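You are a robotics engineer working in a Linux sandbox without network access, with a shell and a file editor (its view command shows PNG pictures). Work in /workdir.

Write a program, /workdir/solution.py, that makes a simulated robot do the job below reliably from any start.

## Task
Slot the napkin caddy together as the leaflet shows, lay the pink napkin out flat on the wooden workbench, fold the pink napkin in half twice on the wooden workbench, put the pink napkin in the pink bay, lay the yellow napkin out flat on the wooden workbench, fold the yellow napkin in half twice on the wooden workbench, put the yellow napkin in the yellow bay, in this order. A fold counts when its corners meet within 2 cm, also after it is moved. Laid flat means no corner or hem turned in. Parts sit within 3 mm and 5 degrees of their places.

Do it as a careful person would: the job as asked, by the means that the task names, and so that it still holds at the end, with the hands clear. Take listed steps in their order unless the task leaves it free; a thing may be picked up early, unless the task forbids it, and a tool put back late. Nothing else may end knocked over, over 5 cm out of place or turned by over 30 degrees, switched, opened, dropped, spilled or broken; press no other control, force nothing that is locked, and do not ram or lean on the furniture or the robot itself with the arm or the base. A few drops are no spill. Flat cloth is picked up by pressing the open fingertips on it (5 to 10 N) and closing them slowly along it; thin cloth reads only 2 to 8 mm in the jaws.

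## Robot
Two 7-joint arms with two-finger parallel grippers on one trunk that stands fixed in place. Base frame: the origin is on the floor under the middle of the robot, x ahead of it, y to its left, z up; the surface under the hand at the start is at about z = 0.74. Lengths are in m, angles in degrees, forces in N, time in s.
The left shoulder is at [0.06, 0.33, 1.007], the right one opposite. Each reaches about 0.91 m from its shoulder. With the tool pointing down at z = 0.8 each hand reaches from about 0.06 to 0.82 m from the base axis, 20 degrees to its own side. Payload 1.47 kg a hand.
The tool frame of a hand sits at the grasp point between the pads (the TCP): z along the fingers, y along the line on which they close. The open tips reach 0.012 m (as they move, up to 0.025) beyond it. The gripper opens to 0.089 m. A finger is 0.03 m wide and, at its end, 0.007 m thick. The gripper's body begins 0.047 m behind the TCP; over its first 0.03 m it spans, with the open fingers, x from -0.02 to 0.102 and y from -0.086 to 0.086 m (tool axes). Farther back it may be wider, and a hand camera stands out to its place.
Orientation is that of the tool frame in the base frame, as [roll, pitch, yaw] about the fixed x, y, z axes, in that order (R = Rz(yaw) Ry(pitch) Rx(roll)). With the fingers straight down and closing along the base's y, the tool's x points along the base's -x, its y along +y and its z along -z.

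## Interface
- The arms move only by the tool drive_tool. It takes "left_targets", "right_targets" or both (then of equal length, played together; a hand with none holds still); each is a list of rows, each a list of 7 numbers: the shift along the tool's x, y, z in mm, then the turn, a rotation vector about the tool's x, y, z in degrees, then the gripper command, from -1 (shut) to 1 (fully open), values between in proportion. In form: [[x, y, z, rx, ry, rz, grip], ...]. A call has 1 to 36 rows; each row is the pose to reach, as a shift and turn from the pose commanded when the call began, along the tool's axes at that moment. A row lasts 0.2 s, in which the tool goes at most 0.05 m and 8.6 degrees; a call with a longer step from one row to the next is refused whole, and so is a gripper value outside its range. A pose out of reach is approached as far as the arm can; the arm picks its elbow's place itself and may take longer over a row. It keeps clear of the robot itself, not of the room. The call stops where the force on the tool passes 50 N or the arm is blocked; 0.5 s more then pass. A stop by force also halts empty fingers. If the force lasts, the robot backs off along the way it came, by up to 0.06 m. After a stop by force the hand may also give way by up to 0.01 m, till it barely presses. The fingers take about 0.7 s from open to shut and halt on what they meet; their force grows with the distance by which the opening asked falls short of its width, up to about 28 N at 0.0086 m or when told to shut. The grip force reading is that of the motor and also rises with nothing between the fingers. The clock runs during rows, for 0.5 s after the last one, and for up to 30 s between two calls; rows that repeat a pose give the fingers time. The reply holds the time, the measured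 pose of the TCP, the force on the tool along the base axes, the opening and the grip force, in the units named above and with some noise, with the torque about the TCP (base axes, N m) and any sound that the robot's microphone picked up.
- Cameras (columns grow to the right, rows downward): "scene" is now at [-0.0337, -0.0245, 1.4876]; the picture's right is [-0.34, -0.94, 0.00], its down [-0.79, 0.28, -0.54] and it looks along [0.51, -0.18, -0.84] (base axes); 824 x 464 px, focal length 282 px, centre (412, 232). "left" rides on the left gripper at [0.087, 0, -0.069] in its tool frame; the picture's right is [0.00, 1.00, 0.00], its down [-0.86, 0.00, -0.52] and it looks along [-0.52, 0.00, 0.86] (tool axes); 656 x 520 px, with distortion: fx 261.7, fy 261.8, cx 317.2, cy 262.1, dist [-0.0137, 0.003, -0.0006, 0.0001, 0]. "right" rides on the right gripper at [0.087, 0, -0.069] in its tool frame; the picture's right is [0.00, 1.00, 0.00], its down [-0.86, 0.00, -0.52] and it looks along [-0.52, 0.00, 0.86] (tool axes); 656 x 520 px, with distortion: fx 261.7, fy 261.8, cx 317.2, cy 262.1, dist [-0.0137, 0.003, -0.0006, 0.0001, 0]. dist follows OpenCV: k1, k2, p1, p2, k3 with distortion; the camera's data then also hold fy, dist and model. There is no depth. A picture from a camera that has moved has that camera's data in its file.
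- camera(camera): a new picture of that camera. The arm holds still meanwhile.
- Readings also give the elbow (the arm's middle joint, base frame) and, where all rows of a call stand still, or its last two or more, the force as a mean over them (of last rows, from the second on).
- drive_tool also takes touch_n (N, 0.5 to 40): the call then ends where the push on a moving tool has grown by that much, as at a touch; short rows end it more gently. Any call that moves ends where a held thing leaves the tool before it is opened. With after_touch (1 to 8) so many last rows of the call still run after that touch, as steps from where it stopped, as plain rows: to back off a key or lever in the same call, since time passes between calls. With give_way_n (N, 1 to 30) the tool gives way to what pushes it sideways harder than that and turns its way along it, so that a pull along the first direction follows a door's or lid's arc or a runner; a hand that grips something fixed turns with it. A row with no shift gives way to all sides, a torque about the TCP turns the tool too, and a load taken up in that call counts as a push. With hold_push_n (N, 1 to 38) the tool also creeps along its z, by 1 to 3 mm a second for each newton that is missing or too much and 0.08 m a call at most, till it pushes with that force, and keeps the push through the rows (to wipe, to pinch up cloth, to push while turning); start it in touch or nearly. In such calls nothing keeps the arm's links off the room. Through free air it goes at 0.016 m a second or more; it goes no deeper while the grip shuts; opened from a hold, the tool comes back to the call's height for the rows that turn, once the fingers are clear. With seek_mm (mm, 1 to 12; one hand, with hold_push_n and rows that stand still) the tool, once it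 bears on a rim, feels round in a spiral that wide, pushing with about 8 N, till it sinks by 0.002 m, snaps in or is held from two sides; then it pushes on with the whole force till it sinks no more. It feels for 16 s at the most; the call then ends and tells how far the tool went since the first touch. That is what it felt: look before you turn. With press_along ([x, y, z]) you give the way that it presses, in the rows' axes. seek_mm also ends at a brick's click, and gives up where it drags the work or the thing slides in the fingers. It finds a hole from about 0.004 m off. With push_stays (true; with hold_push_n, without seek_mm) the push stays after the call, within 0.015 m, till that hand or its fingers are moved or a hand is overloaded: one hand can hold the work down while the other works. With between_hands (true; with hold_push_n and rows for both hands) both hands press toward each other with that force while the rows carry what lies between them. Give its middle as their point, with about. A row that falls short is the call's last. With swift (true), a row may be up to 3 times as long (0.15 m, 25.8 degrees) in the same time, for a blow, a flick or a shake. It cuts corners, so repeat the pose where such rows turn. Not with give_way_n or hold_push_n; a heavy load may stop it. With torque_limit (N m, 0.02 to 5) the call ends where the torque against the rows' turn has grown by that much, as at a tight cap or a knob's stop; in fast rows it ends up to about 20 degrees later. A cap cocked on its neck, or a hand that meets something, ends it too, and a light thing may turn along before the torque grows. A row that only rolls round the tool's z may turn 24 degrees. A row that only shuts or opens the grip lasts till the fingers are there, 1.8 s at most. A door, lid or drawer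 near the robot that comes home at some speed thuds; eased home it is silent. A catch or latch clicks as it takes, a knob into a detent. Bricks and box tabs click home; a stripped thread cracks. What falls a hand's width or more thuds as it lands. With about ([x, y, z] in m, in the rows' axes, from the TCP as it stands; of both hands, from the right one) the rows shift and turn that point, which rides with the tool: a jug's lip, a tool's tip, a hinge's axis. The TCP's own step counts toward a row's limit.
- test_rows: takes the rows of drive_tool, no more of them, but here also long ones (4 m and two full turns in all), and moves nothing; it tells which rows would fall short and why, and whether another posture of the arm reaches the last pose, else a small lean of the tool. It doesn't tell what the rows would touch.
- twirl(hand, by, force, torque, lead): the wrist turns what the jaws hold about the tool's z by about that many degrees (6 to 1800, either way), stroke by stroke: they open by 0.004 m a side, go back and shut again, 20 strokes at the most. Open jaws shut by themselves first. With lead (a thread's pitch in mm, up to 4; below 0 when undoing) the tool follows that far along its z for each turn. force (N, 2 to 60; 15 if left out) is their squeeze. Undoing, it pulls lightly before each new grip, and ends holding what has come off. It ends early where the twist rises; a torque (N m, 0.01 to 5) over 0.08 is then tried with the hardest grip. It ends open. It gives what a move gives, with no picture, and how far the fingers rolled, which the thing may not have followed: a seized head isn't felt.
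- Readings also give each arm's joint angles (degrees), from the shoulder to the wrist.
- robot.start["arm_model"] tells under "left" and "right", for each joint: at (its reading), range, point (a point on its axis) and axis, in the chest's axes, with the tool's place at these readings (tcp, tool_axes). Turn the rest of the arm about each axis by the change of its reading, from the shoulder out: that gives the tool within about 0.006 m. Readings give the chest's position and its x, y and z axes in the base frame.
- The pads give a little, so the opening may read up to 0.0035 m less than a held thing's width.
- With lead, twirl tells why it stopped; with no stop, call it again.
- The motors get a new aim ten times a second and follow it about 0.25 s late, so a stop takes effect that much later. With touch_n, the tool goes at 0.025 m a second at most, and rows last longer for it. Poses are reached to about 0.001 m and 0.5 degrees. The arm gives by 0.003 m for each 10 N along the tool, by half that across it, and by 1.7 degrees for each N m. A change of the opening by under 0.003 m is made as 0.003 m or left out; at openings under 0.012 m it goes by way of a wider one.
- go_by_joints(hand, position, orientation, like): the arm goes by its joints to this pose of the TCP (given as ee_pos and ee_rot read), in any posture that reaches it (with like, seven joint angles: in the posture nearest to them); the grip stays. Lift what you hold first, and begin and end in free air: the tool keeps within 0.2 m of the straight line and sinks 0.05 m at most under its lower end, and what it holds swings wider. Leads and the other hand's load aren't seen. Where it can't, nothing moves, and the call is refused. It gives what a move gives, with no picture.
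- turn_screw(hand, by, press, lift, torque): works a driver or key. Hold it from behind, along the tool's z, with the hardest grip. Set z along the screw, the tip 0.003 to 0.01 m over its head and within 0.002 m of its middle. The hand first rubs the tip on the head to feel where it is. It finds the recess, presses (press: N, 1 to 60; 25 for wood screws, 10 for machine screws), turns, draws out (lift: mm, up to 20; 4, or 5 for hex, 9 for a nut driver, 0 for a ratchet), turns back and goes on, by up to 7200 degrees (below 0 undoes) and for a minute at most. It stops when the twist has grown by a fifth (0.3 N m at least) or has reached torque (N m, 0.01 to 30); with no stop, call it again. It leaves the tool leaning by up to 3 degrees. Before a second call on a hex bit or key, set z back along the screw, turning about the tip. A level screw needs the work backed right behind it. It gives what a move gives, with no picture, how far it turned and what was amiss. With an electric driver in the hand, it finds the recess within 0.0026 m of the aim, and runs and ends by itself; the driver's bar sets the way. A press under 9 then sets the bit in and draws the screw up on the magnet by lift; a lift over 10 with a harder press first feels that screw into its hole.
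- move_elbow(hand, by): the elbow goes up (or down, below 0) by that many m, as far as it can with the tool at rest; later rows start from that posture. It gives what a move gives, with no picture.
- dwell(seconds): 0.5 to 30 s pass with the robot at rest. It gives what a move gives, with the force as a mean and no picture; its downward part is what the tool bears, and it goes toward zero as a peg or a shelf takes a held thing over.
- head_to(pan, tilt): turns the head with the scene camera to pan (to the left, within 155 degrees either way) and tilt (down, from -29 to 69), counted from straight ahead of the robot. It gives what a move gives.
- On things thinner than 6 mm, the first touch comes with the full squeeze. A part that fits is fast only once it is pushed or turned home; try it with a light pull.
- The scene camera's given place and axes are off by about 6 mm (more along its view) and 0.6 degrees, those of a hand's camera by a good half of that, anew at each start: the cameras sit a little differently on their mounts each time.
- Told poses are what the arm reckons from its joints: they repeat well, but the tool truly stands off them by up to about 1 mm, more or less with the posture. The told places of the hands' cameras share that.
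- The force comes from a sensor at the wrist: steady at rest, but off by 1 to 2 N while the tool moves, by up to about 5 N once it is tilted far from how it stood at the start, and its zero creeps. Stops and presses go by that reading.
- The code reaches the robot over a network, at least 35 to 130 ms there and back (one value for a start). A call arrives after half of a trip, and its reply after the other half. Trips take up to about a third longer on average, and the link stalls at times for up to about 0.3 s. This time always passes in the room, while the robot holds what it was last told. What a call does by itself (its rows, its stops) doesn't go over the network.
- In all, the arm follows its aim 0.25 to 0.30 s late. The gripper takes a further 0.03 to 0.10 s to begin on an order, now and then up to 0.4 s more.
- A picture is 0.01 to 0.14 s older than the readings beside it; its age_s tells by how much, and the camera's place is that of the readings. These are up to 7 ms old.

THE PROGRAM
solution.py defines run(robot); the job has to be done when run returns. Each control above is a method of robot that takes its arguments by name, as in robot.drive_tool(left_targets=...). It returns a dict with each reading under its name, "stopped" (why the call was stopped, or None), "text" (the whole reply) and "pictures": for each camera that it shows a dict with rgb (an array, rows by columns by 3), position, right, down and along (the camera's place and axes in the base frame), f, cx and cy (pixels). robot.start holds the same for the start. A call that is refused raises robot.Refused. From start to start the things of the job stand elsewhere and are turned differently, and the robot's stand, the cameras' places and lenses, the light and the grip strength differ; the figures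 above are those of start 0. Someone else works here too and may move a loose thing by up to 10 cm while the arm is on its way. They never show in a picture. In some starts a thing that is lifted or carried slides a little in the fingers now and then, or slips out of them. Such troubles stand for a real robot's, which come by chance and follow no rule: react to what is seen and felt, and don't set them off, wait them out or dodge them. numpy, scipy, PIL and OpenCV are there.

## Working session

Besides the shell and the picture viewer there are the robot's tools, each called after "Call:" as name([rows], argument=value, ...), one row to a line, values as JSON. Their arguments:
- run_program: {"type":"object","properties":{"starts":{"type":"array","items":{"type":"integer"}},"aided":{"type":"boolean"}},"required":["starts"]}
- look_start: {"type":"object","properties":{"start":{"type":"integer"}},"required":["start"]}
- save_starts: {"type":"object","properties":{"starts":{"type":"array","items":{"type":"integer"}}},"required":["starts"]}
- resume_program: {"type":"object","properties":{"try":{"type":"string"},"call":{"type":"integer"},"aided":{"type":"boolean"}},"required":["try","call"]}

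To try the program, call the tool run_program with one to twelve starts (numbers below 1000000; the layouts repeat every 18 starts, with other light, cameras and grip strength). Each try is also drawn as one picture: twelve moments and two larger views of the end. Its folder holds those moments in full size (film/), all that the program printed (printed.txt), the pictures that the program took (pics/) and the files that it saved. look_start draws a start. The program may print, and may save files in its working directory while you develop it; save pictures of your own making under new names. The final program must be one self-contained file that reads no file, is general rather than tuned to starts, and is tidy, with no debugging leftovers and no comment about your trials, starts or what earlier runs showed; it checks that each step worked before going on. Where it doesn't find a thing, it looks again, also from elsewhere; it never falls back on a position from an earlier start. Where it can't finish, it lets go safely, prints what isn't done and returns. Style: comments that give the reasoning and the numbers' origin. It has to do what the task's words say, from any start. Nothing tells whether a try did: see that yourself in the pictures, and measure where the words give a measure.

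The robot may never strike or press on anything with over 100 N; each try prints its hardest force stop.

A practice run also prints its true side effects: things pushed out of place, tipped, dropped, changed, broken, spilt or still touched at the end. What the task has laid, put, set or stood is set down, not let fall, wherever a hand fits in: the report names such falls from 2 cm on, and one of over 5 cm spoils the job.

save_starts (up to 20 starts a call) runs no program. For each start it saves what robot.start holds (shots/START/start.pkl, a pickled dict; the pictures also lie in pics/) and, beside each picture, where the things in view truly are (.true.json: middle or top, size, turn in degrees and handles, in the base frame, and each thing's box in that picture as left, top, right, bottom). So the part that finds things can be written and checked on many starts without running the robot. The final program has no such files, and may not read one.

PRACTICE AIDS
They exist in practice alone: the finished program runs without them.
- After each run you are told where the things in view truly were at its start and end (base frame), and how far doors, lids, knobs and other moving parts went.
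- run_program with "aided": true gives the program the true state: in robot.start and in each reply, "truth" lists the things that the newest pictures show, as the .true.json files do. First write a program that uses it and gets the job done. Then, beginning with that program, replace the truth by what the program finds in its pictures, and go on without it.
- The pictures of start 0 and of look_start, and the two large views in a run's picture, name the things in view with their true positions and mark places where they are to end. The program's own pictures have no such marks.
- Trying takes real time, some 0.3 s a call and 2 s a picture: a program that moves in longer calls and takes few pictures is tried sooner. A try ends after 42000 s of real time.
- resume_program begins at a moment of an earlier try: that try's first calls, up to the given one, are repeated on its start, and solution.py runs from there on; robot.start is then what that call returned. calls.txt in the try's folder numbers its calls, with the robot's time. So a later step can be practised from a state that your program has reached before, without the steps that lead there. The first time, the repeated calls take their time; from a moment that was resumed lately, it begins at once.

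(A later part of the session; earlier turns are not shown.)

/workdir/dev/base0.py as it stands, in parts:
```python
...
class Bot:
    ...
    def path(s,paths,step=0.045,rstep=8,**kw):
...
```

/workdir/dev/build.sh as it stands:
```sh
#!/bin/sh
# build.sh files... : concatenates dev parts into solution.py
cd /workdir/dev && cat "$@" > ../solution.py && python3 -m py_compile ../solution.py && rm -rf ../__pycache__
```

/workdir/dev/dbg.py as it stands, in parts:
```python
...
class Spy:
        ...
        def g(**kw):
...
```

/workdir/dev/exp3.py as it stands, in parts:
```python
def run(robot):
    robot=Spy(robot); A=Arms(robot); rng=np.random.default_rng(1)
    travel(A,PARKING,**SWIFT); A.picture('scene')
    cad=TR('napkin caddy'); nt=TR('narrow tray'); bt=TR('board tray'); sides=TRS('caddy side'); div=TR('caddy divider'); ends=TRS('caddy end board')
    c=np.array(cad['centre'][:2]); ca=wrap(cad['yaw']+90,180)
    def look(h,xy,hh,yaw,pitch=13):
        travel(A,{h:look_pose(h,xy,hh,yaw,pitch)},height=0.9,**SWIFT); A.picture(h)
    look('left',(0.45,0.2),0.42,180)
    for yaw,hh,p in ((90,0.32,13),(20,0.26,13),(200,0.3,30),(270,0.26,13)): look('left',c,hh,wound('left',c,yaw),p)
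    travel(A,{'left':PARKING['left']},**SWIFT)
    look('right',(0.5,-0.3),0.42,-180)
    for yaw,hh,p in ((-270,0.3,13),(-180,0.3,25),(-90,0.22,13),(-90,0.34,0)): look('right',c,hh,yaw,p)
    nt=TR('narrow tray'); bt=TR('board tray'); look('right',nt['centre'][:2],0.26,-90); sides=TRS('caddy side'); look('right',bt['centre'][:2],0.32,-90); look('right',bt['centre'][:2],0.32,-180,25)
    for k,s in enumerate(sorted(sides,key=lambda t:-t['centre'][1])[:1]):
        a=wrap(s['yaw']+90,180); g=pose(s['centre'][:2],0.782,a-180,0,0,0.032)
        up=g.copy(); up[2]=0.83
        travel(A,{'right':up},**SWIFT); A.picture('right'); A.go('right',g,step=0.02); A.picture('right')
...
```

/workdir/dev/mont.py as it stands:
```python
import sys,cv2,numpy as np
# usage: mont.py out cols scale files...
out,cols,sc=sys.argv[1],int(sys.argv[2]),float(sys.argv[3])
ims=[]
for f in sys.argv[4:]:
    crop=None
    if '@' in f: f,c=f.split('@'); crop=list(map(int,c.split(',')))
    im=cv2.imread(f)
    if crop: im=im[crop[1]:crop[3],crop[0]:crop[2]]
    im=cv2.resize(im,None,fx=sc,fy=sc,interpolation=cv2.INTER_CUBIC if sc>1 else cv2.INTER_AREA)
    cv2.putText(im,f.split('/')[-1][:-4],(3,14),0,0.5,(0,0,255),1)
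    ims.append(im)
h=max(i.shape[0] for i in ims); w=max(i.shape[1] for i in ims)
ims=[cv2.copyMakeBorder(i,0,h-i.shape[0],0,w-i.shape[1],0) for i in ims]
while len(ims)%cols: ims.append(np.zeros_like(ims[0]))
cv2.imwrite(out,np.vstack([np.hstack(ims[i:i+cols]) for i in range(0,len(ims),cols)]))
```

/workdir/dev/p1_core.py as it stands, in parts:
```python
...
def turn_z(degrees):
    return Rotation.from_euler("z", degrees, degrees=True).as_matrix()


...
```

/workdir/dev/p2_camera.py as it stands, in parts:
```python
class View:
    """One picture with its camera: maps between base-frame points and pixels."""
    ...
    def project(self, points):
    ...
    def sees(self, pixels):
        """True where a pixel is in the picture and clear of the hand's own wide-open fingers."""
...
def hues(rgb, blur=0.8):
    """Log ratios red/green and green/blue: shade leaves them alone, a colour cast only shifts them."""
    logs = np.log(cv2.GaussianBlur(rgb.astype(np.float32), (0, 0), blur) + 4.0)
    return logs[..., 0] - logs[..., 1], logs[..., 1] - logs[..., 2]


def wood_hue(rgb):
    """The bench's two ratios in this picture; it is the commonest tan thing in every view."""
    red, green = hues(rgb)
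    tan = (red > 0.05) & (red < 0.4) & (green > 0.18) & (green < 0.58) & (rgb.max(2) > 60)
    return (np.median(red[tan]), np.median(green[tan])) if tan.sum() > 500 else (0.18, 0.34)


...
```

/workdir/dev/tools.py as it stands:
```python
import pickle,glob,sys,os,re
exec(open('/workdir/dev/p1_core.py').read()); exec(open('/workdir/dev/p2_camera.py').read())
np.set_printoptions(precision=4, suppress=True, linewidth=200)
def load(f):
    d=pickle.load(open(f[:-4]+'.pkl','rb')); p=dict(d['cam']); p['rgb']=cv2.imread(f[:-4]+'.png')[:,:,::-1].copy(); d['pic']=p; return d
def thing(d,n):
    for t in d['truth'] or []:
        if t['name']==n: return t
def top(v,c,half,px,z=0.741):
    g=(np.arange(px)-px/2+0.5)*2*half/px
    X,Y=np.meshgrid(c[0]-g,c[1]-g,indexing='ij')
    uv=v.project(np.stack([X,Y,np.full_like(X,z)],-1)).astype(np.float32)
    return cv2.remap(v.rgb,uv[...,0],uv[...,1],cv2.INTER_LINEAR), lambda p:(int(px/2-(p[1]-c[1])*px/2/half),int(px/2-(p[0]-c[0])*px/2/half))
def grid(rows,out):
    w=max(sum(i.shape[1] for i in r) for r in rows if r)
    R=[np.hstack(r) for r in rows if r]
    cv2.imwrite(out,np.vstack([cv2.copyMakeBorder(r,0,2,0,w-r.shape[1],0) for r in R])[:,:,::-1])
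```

View /workdir/dev/v.png

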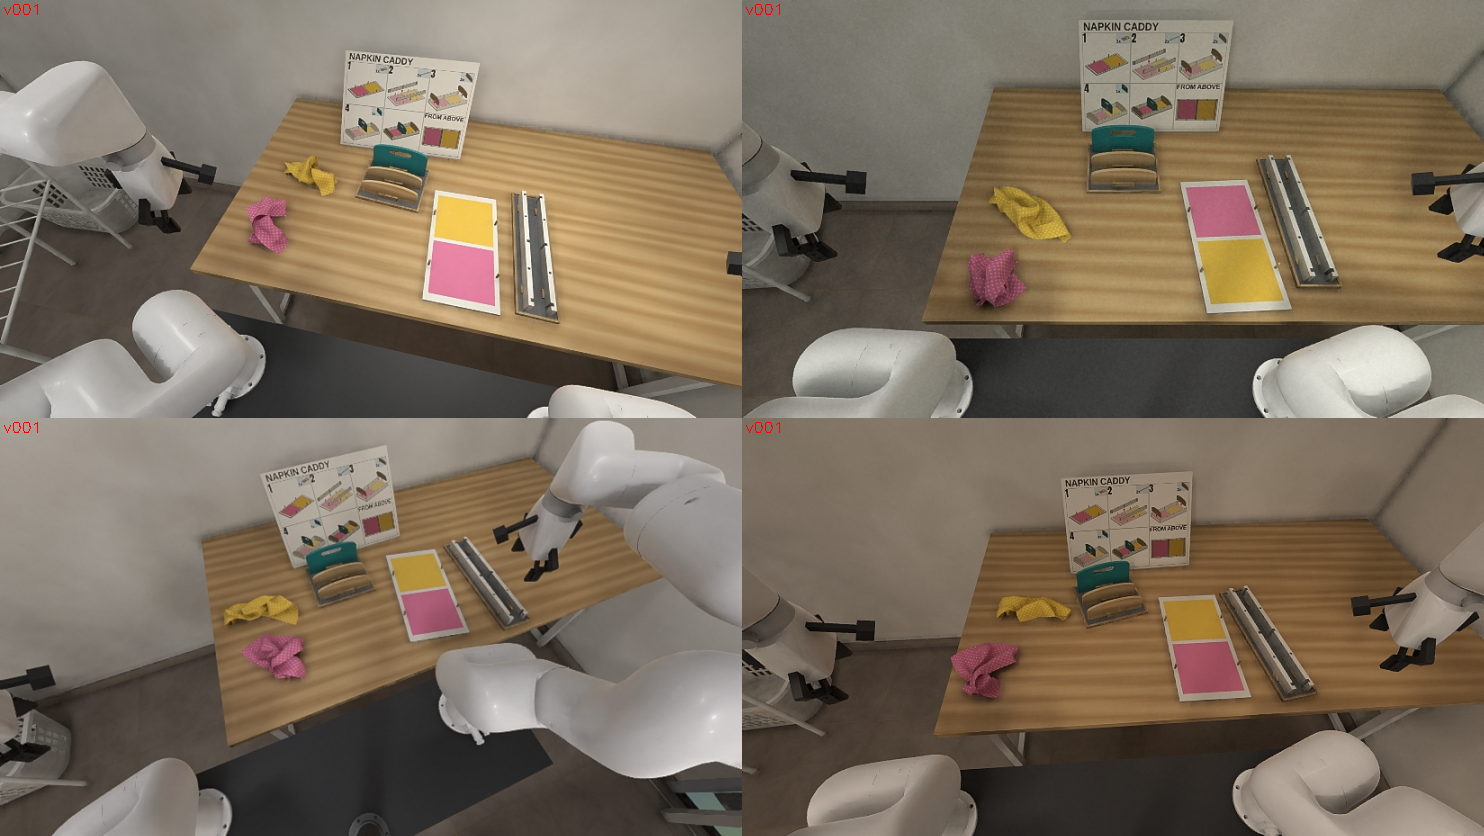

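```bash
cd /workdir && sed -i "s/((90,0.32,13),(20,0.26,13),(200,0.3,30),(270,0.26,13))/((90,0.32,13),(20,0.26,13),(170,0.26,13),(90,0.2,13))/; s/height=0.9,\*\*SWIFT); A.picture(h)/height=0.9,**SWIFT); A.rest(); A.picture(h)/" dev/exp3.py && dev/build.sh p1_core.py p2_camera.py p3_hands.py dbg.py exp3.py
```

```text
(no output)
```

Call:
run_program(starts=[20,11,12], aided=true)

```text
start 20: the program ran to its end; ended at 80 s after 71 calls; force stops 0; side effects: none; picture: runs/010_start20/film.png
truly, at the start (base frame, m): caddy side middle [0.497, -0.35, 0.762], turned -92.0 degrees; caddy side middle [0.498, -0.3, 0.762], turned 88.0 degrees; caddy end board middle [0.596, 0.091, 0.776], turned -96.0 degrees; caddy end board middle [0.655, 0.085, 0.776], turned -96.0 degrees; caddy divider middle [0.715, 0.079, 0.796], turned -96.0 degrees; pink napkin middle [0.417, 0.412, 0.76], its own corners [[0.404, 0.396, 0.748], [0.34, 0.343, 0.742], [0.463, 0.373, 0.741], [0.469, 0.506, 0.741]], 25% lying open; wooden workbench top [0.648, -0.21, 0.74], turned -90.0 degrees; pink bay top [0.39, -0.14, 0.748], turned -90.0 degrees; yellow napkin middle [0.631, 0.355, 0.757], its own corners [[0.664, 0.46, 0.754], [0.644, 0.395, 0.741], [0.56, 0.294, 0.741], [0.672, 0.395, 0.759]], 21% lying open; yellow bay top [0.557, -0.14, 0.748], turned -90.0 degrees; napkin caddy middle [0.473, -0.14, 0.756], turned -90.0 degrees; narrow tray middle [0.498, -0.325, 0.747], turned -92.0 degrees; board tray middle [0.655, 0.085, 0.751], turned -96.0 degrees
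truly, at the end (base frame, m): caddy side middle [0.497, -0.35, 0.762], turned -92.0 degrees; caddy side middle [0.498, -0.3, 0.762], turned 88.0 degrees; caddy end board middle [0.596, 0.091, 0.776], turned -96.0 degrees; caddy end board middle [0.655, 0.085, 0.776], turned -96.0 degrees; caddy divider middle [0.715, 0.079, 0.796], turned -96.0 degrees; pink napkin middle [0.417, 0.412, 0.76], its own corners [[0.404, 0.396, 0.748], [0.34, 0.343, 0.742], [0.463, 0.373, 0.741], [0.469, 0.506, 0.741]], 25% lying open; wooden workbench top [0.648, -0.21, 0.74], turned -90.0 degrees; pink bay top [0.389, -0.14, 0.748], turned -90.0 degrees; yellow napkin middle [0.631, 0.355, 0.757], its own corners [[0.664, 0.46, 0.754], [0.644, 0.395, 0.741], [0.56, 0.294, 0.741], [0.672, 0.395, 0.759]], 21% lying open; yellow bay top [0.556, -0.14, 0.748], turned -90.0 degrees; narrow tray middle [0.498, -0.325, 0.747], turned -92.0 degrees; napkin caddy middle [0.473, -0.14, 0.756], turned -90.0 degrees; board tray middle [0.655, 0.085, 0.751], turned -96.0 degrees

start 11: the program ran to its end; ended at 141 s after 112 calls; force stops 0; side effects: none; picture: runs/010_start11/film.png
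truly, at the start (base frame, m): caddy side middle [0.468, -0.49, 0.762], turned -90.0 degrees; caddy side middle [0.468, -0.44, 0.762], turned 90.0 degrees; caddy end board middle [0.571, -0.029, 0.776], turned -89.0 degrees; caddy end board middle [0.631, -0.028, 0.776], turned -89.0 degrees; caddy divider middle [0.691, -0.028, 0.796], turned -89.0 degrees; pink napkin middle [0.283, 0.268, 0.763], its own corners [[0.307, 0.266, 0.751], [0.271, 0.194, 0.745], [0.341, 0.222, 0.741], [0.336, 0.329, 0.741]], 21% lying open; wooden workbench top [0.598, -0.36, 0.74], turned -90.0 degrees; pink bay top [0.482, -0.282, 0.748], turned 93.0 degrees; yellow napkin middle [0.485, 0.229, 0.752], its own corners [[0.556, 0.327, 0.752], [0.521, 0.268, 0.741], [0.389, 0.121, 0.741], [0.485, 0.282, 0.756]], 30% lying open; yellow bay top [0.316, -0.29, 0.748], turned 93.0 degrees; napkin caddy middle [0.399, -0.286, 0.756], turned 93.0 degrees; board tray middle [0.631, -0.028, 0.751], turned -89.0 degrees; narrow tray middle [0.468, -0.465, 0.747], turned -90.0 degrees
truly, at the end (base frame, m): caddy side middle [0.468, -0.49, 0.762], turned -90.0 degrees; caddy side middle [0.468, -0.44, 0.762], turned 90.0 degrees; caddy end board middle [0.572, -0.029, 0.776], turned -89.0 degrees; caddy end board middle [0.631, -0.028, 0.776], turned -89.0 degrees; caddy divider middle [0.692, -0.027, 0.796], turned -89.0 degrees; pink napkin middle [0.283, 0.268, 0.763], its own corners [[0.307, 0.266, 0.751], [0.271, 0.194, 0.745], [0.341, 0.222, 0.741], [0.336, 0.329, 0.741]], 21% lying open; wooden workbench top [0.598, -0.36, 0.74], turned -90.0 degrees; pink bay top [0.482, -0.282, 0.748], turned 93.0 degrees; yellow napkin middle [0.485, 0.229, 0.752], its own corners [[0.556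, 0.327, 0.752], [0.521, 0.268, 0.741], [0.389, 0.121, 0.741], [0.485, 0.282, 0.756]], 30% lying open; yellow bay top [0.315, -0.291, 0.748], turned 93.0 degrees; board tray middle [0.632, -0.028, 0.751], turned -89.0 degrees; leaflet middle [0.875, -0.117, 0.873], turned -90.0 degrees; napkin caddy middle [0.399, -0.287, 0.756], turned 93.0 degrees

start 12: the program ran to its end; ended at 144 s after 114 calls; force stops 0; side effects: none; picture: runs/010_start12/film.png
truly, at the start (base frame, m): caddy side middle [0.412, -0.651, 0.762], turned -91.0 degrees; caddy side middle [0.414, -0.601, 0.762], turned 89.0 degrees; caddy end board middle [0.543, -0.17, 0.776], turned -90.0 degrees; caddy end board middle [0.603, -0.17, 0.776], turned -90.0 degrees; caddy divider middle [0.663, -0.17, 0.796], turned -90.0 degrees; pink napkin middle [0.377, 0.083, 0.758], its own corners [[0.348, 0.072, 0.741], [0.3, 0.033, 0.742], [0.385, 0.015, 0.741], [0.453, 0.19, 0.742]], 31% lying open; wooden workbench top [0.598, -0.51, 0.74], turned -90.0 degrees; pink bay top [0.366, -0.399, 0.748], turned -102.0 degrees; yellow napkin middle [0.571, 0.121, 0.756], its own corners [[0.608, 0.228, 0.753], [0.58, 0.17, 0.741], [0.482, 0.016, 0.741], [0.56, 0.151, 0.777]], 22% lying open; yellow bay top [0.53, -0.433, 0.748], turned -102.0 degrees; napkin caddy middle [0.448, -0.416, 0.756], turned -102.0 degrees; board tray middle [0.603, -0.17, 0.751], turned -90.0 degrees; narrow tray middle [0.413, -0.626, 0.747], turned -91.0 degrees
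truly, at the end (base frame, m): caddy side middle [0.412, -0.651, 0.762], turned -91.0 degrees; caddy end board middle [0.541, -0.17, 0.776], turned -90.0 degrees; caddy end board middle [0.601, -0.169, 0.776], turned -90.0 degrees; caddy divider middle [0.658, -0.17, 0.796], turned -90.0 degrees; pink napkin middle [0.377, 0.083, 0.758], its own corners [[0.348, 0.072, 0.741], [0.3, 0.033, 0.742], [0.385, 0.015, 0.741], [0.453, 0.19, 0.742]], 31% lying open; pink bay top [0.366, -0.399, 0.748], turned -102.0 degrees; yellow napkin middle [0.571, 0.121, 0.756], its own corners [[0.608, 0.228, 0.753], [0.58, 0.17, 0.741], [0.482, 0.016, 0.741], [0.56, 0.151, 0.777]], 22% lying open; yellow bay top [0.53, -0.433, 0.748], turned -102.0 degrees; leaflet middle [0.813, -0.243, 0.873], turned -89.0 degrees; board tray middle [0.601, -0.17, 0.751], turned -90.0 degrees; napkin caddy middle [0.448, -0.416, 0.756], turned -102.0 degrees
```

```bash
cd /workdir && sed -n '/v014/,$p' runs/010_start12/log.txt | cut -c1-200 | grep -v "name'" | head -70; python3 dev/mont.py dev/v.png 4 0.7 runs/010_start12/v0{12,13,17,18,20,21,24,25,26,27,31,32,33,34,28,35}.png
```

```text
[  115   64.3 c53]    pic v014 right
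[  119   67.3 c54]    {'swift': True} r[0.4322, -0.5455, 0.9593][-179.8, -2.9, -0.7] F[-0.2, -0.2, 0.4] o0.0316 j7=-21 
[  121   69.0 c55]    {'swift': True} r[0.4138, -0.6019, 0.8299][-179.8, 0.0, -1.3] F[0.1, 0.0, 0.6] o0.0316 j7=-49 
[  123   69.0 c56]    pic v015 right
[  126   71.4 c57]     r[0.4136, -0.602, 0.7827][179.9, 0.0, -1.0] F[-0.3, -0.4, 0.6] o0.0316 j7=-57 
[  127   71.4 c58]    pic v016 right
[  132   73.0 c59]     r[0.4136, -0.602, 0.7826][179.9, -0.1, -1.1] F[-0.35, -0.12, 0.42] o0.0120 j7=-57 
[  134   73.0 c60]    pic v017 right
[  139   74.4 c61]     r[0.4128, -0.6016, 0.8293][179.9, -0.1, -1.0] F[-0.4, -0.2, -0.8] o0.0120 j7=-49 
[  140   74.4 c62]    pic v018 right
[  149   77.4 c63]     r[0.4705, -0.3114, 0.8112][179.8, -0.1, -11.9] F[-0.3, -0.5, -0.5] o0.0120 j7=10 
[  151   77.4 c64]    pic v019 right
[  158   79.3 c65]     r[0.4658, -0.3301, 0.8117][179.8, -0.1, -11.8] F[-0.3, 0.0, -0.4] o0.0120 j7=8 
[  159   79.3 c66]    pic v020 right
[  166   81.7 c67]    {'touch_n': 4} r[0.4661, -0.3307, 0.8005][179.8, -0.1, -11.9] F[-0.1, 0.5, -0.6] o0.0120 j7=4 
[  167   81.7 c68]    pic v021 right
[  170   82.7 c69]     r[0.4657, -0.3307, 0.83][179.7, -0.1, -11.8] F[0.0, -0.2, -0.4] o0.0120 j7=11 
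[  176   84.7 c70]     r[0.4134, -0.6008, 0.8301][-180.0, -0.1, -1.4] F[-0.2, 0.0, 0.1] o0.0120 j7=-50 
[  184   87.5 c71]    {'touch_n': 6} r[0.4135, -0.601, 0.7871][-179.8, -0.3, -1.1] F[-0.9, 0.0, 1.8] o0.0120 j7=-57 stopped in row 5 (right hand): the force on the tool changed by as much as was asked
[  187   88.5 c72]     r[0.4134, -0.601, 0.7871][-179.8, -0.3, -1.1] F[-0.22, -0.23, 0.56] o0.0316 j7=-57 
[  189   89.8 c73]     r[0.4136, -0.6004, 0.8997][-179.9, -0.2, -1.0] F[-0.6, -0.3, 0.3] o0.0316 j7=-37 
[  191   90.8 c74]     r[0.4147, -0.6002, 0.9603][-179.9, -0.2, -1.1] F[-0.3, 0.0, 0.0] o0.0316 j7=-30 
[  195   93.6 c75]    {'swift': True} r[0.5782, -0.2249, 0.9587][-179.6, 0.0, 78.7] F[-0.2, 0.1, 0.2] o0.0316 j7=-74 
[  199   95.9 c76]    {'swift': True} r[0.6034, -0.1681, 0.8621][179.9, -0.1, 90.0] F[-0.1, -0.4, 0.2] o0.0316 j7=-85 
[  200   95.9 c77]    pic v022 right
[  204   98.7 c78]    {'touch_n': 8} r[0.6024, -0.1706, 0.8128][-179.9, 0.4, 90.0] F[0.0, -0.2, 0.3] o0.0316 j7=-88 
[  206   98.7 c79]    pic v023 right
[  212  101.1 c80]     r[0.6026, -0.1708, 0.8127][-179.9, 0.4, 90.0] F[0.4, -0.07, 0.55] o0.0080 j7=-87 
[  214  101.1 c81]    pic v024 right
[  219  103.1 c82]     r[0.6017, -0.1717, 0.9307][-179.9, 0.4, 90.0] F[0.2, -0.4, -0.4] o0.0080 j7=-83 
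[  220  103.1 c83]    pic v025 right
[  229  107.1 c84]     r[0.3095, -0.3865, 0.8514][-179.9, 0.2, 78.2] F[-0.2, 0.1, 0.0] o0.0080 j7=-64 
[  231  107.1 c85]    pic v026 right
[  233  108.3 c86]     r[0.2851, -0.3814, 0.8515][-179.9, 0.2, 78.2] F[-0.6, -0.2, -0.2] o0.0080 j7=-64 
[  234  108.3 c87]    pic v027 right
[  235  108.3 c88]    pic v028 scene
[  239  109.8 c89]     r[0.2852, -0.3808, 0.9323][-179.9, 0.2, 78.1] F[-0.3, -0.1, -0.3] o0.0080 j7=-64 
[  246  112.6 c90]     r[0.6035, -0.1715, 0.9316][179.9, 0.0, 90.1] F[-0.1, 0.0, -0.3] o0.0080 j7=-84 
[  250  114.7 c91]     r[0.6031, -0.169, 0.8437][-179.9, 0.1, 89.6] F[-0.3, 0.0, -0.1] o0.0080 j7=-86 
[  256  116.6 c92]    {'touch_n': 6} r[0.6028, -0.1694, 0.8126][180.0, 0.1, 90.1] F[-0.9, -0.2, 2.2] o0.0080 j7=-88 
[  260  118.4 c93]     r[0.6033, -0.1708, 0.8106][180.0, 0.0, 90.1] F[-0.26, -0.11, 0.48] o0.0300 j7=-88 
[  261  119.7 c94]     r[0.6029, -0.1711, 0.9301][180.0, 0.0, 90.1] F[-0.3, -0.4, 0.5] o0.0300 j7=-83 
[  263  120.5 c95]     r[0.6025, -0.1706, 0.9599][180.0, 0.0, 90.1] F[-0.3, -0.1, 0.2] o0.0300 j7=-83 
[  265  122.0 c96]    {'swift': True} r[0.6635, -0.17, 0.9][-180.0, -20.3, 90.0] F[-0.2, 0.1, -0.1] o0.0300 j7=-102 
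[  266  122.0 c97]    pic v029 right
[  270  124.8 c98]    {'touch_n': 8} r[0.6631, -0.1702, 0.8497][-179.9, -19.7, 90.0] F[0.1, -0.1, 0.3] o0.0300 j7=-104 
[  271  124.8 c99]    pic v030 right
[  274  126.2 c100]     r[0.6631, -0.1702, 0.8501][-179.9, -19.7, 90.0] F[0.1, -0.13, 0.55] o0.0076 j7=-105 
[  275  126.2 c101]    pic v031 right
[  280  128.2 c102]     r[0.6624, -0.1705, 0.9702][-179.8, -19.7, 89.9] F[0.0, -0.3, -0.4] o0.0076 j7=-97 
[  281  128.2 c103]    pic v032 right
[  289  131.8 c104]     r[0.4731, -0.4217, 0.8891][-179.8, -19.7, 78.1] F[-0.2, 0.0, 0.0] o0.0076 j7=-114 
[  290  131.8 c105]    pic v033 right
[  294  133.2 c106]     r[0.448, -0.4156, 0.8899][180.0, -19.8, 78.0] F[-0.1, 0.0, -0.4] o0.0076 j7=-111 
[  295  133.2 c107]    pic v034 right
[  296  133.2 c108]    pic v035 scene
[  299  134.7 c109]     r[0.4482, -0.4163, 0.9701][179.9, -19.7, 78.0] F[-0.1, -0.5, -0.5] o0.0076 j7=-101 
[  306  138.1 c110]     r[0.6623, -0.1703, 0.971][-179.9, -20.2, 90.1] F[-0.1, -0.1, -0.9] o0.0076 j7=-97 
[  310  140.1 c111]     r[0.6632, -0.1687, 0.8797][-179.9, -20.0, 89.8] F[0.1, -0.1, -0.1] o0.0076 j7=-102 
[  314  141.9 c112]    {'touch_n': 6} r[0.6643, -0.1704, 0.8503][-179.9, -19.9, 89.8] F[-0.8, -0.2, 1.4] o0.0076 j7=-105 
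[  316  143.0 c113]     r[0.6632, -0.17, 0.8502][-179.9, -19.9, 90.3] F[-0.43, -0.1, 0.46] o0.0296 j7=-105 
[  318  144.1 c114]     r[0.6634, -0.1708, 0.9294][179.7, -19.9, 90.3] F[-0.4, 0.0, 0.1] o0.0296 j7=-100 
```

View /workdir/dev/v.png

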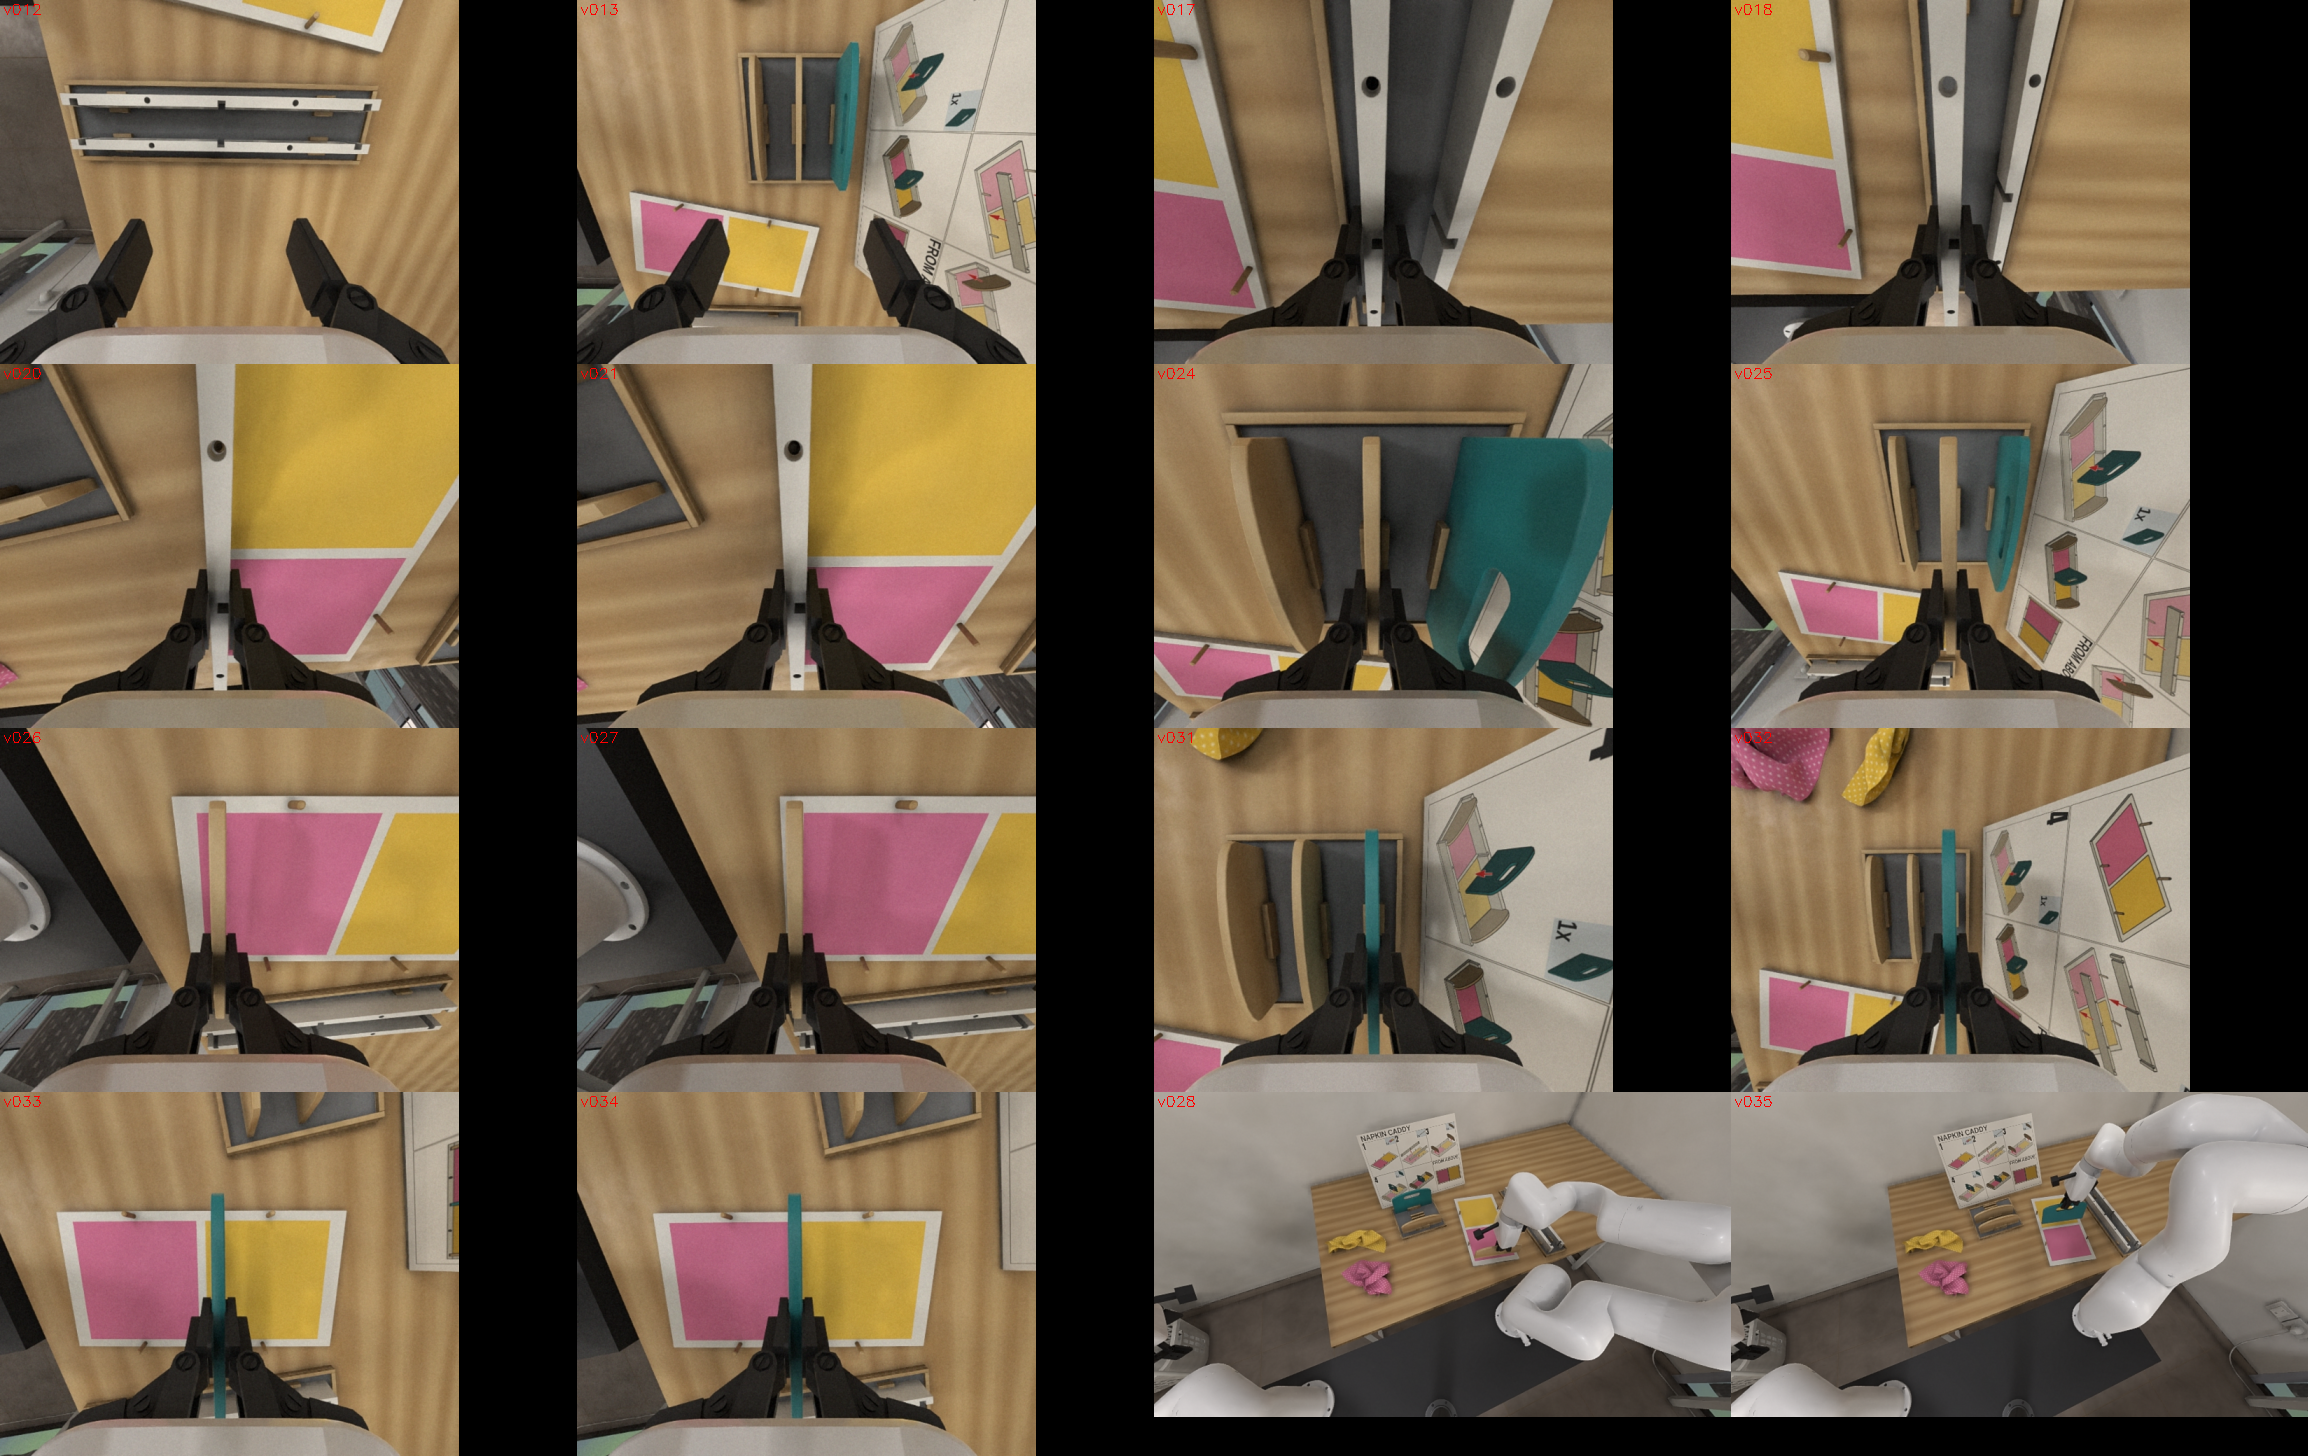

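```bash
cd /workdir && cat > dev/m4.py <<'E'
exec(open('/workdir/dev/tools.py').read())
import json
for r in ['009_start24','010_start11','010_start12','010_start20']:
  for f in ['v001','v008','v012','v013']:
    if not os.path.exists(f'runs/{r}/{f}.png'): continue
    d=load(f'runs/{r}/{f}.png'); v=View(d['pic']); w=wood_hue(v.rgb); a,b=hues(v.rgb); g=v.rgb[...,1]
    tan=(abs(a-w[0])<0.04)&(abs(b-w[1])<0.05); L=np.median(g[tan]); s='%s %s wood %.2f %.2f %3d'%(r,f,*w,L)
    for nm,tag,loc in (('napkin caddy','white',(0,0.172,0.748)),('napkin caddy','white',(0,0,0.748)),('caddy side','side',(0,0.04,0.778)),('narrow tray','grey',(0,0.05,0.746)),('board tray','grey',(0.05,-0.03,0.746)),('caddy divider','teal',(0.05,0,0.83))):
        T=thing(d,nm)
        if not T: continue
        p=np.array([*T['centre'][:2],0])+turn_z(T['yaw'])@loc; u=v.project(p)
        if v.sees(u): u=u.round().astype(int); s+=' | %s %.2f %.2f %.2f'%(tag,a[u[1],u[0]]-w[0],b[u[1],u[0]]-w[1],g[u[1],u[0]]/L)
    print(s)
E
python3 dev/m4.py
```

```text
009_start24 v001 wood 0.29 0.44  90 | white -0.16 -0.22 1.60 | white 0.33 -0.55 0.92 | side -0.16 -0.29 1.60 | grey -0.20 -0.32 1.66 | teal -1.16 -0.34 0.70
009_start24 v008 wood 0.26 0.40 123 | white -0.18 -0.30 1.53 | white -0.17 -0.30 1.58
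009_start24 v012 wood 0.27 0.41 110 | side -0.18 -0.32 1.63 | grey -0.18 -0.32 0.55
010_start11 v001 wood 0.20 0.40 110 | white -0.18 -0.32 1.89 | white -0.03 0.34 1.43 | side -0.19 -0.31 1.26 | grey -0.19 -0.31 1.67 | teal -1.25 -0.35 0.74
010_start11 v008 wood 0.18 0.38 155 | white -0.17 -0.30 1.56 | white -0.17 -0.30 1.41 | teal -1.07 -0.32 0.75
010_start11 v012 wood 0.20 0.41 121 | side -0.18 -0.32 1.60 | grey -0.20 -0.34 0.59
010_start11 v013 wood 0.18 0.37 137 | white -0.17 -0.28 1.53 | grey -0.17 -0.30 0.47 | teal -1.04 -0.33 0.74
010_start12 v001 wood 0.22 0.36 105 | white -0.14 -0.25 1.62 | white -0.13 -0.18 1.66 | side -0.12 -0.20 1.32 | grey -0.20 -0.31 1.31 | teal -0.91 -0.33 0.75
010_start12 v008 wood 0.21 0.36 120 | white -0.18 -0.28 1.51 | white -0.17 -0.30 1.55
010_start12 v012 wood 0.21 0.37 133 | side -0.18 -0.30 1.56 | grey -0.20 -0.33 0.55
010_start12 v013 wood 0.19 0.34 135 | white -0.16 -0.26 1.45 | grey -0.17 -0.30 0.43 | teal -0.94 -0.33 0.76
010_start20 v001 wood 0.20 0.37 142 | side -0.18 -0.30 1.68 | grey -0.19 -0.36 0.71 | teal -1.14 -0.34 0.62
010_start20 v008 wood 0.20 0.36 151 | white -0.17 -0.30 1.58 | white -0.17 -0.30 1.49 | teal -1.05 -0.31 0.63
010_start20 v012 wood 0.20 0.37 151 | side -0.17 -0.32 1.58 | grey -0.20 -0.34 0.62
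010_start20 v013 wood 0.19 0.36 144 | white -0.16 -0.28 1.41 | grey -0.16 -0.32 0.50 | teal -0.98 -0.32 0.61
```

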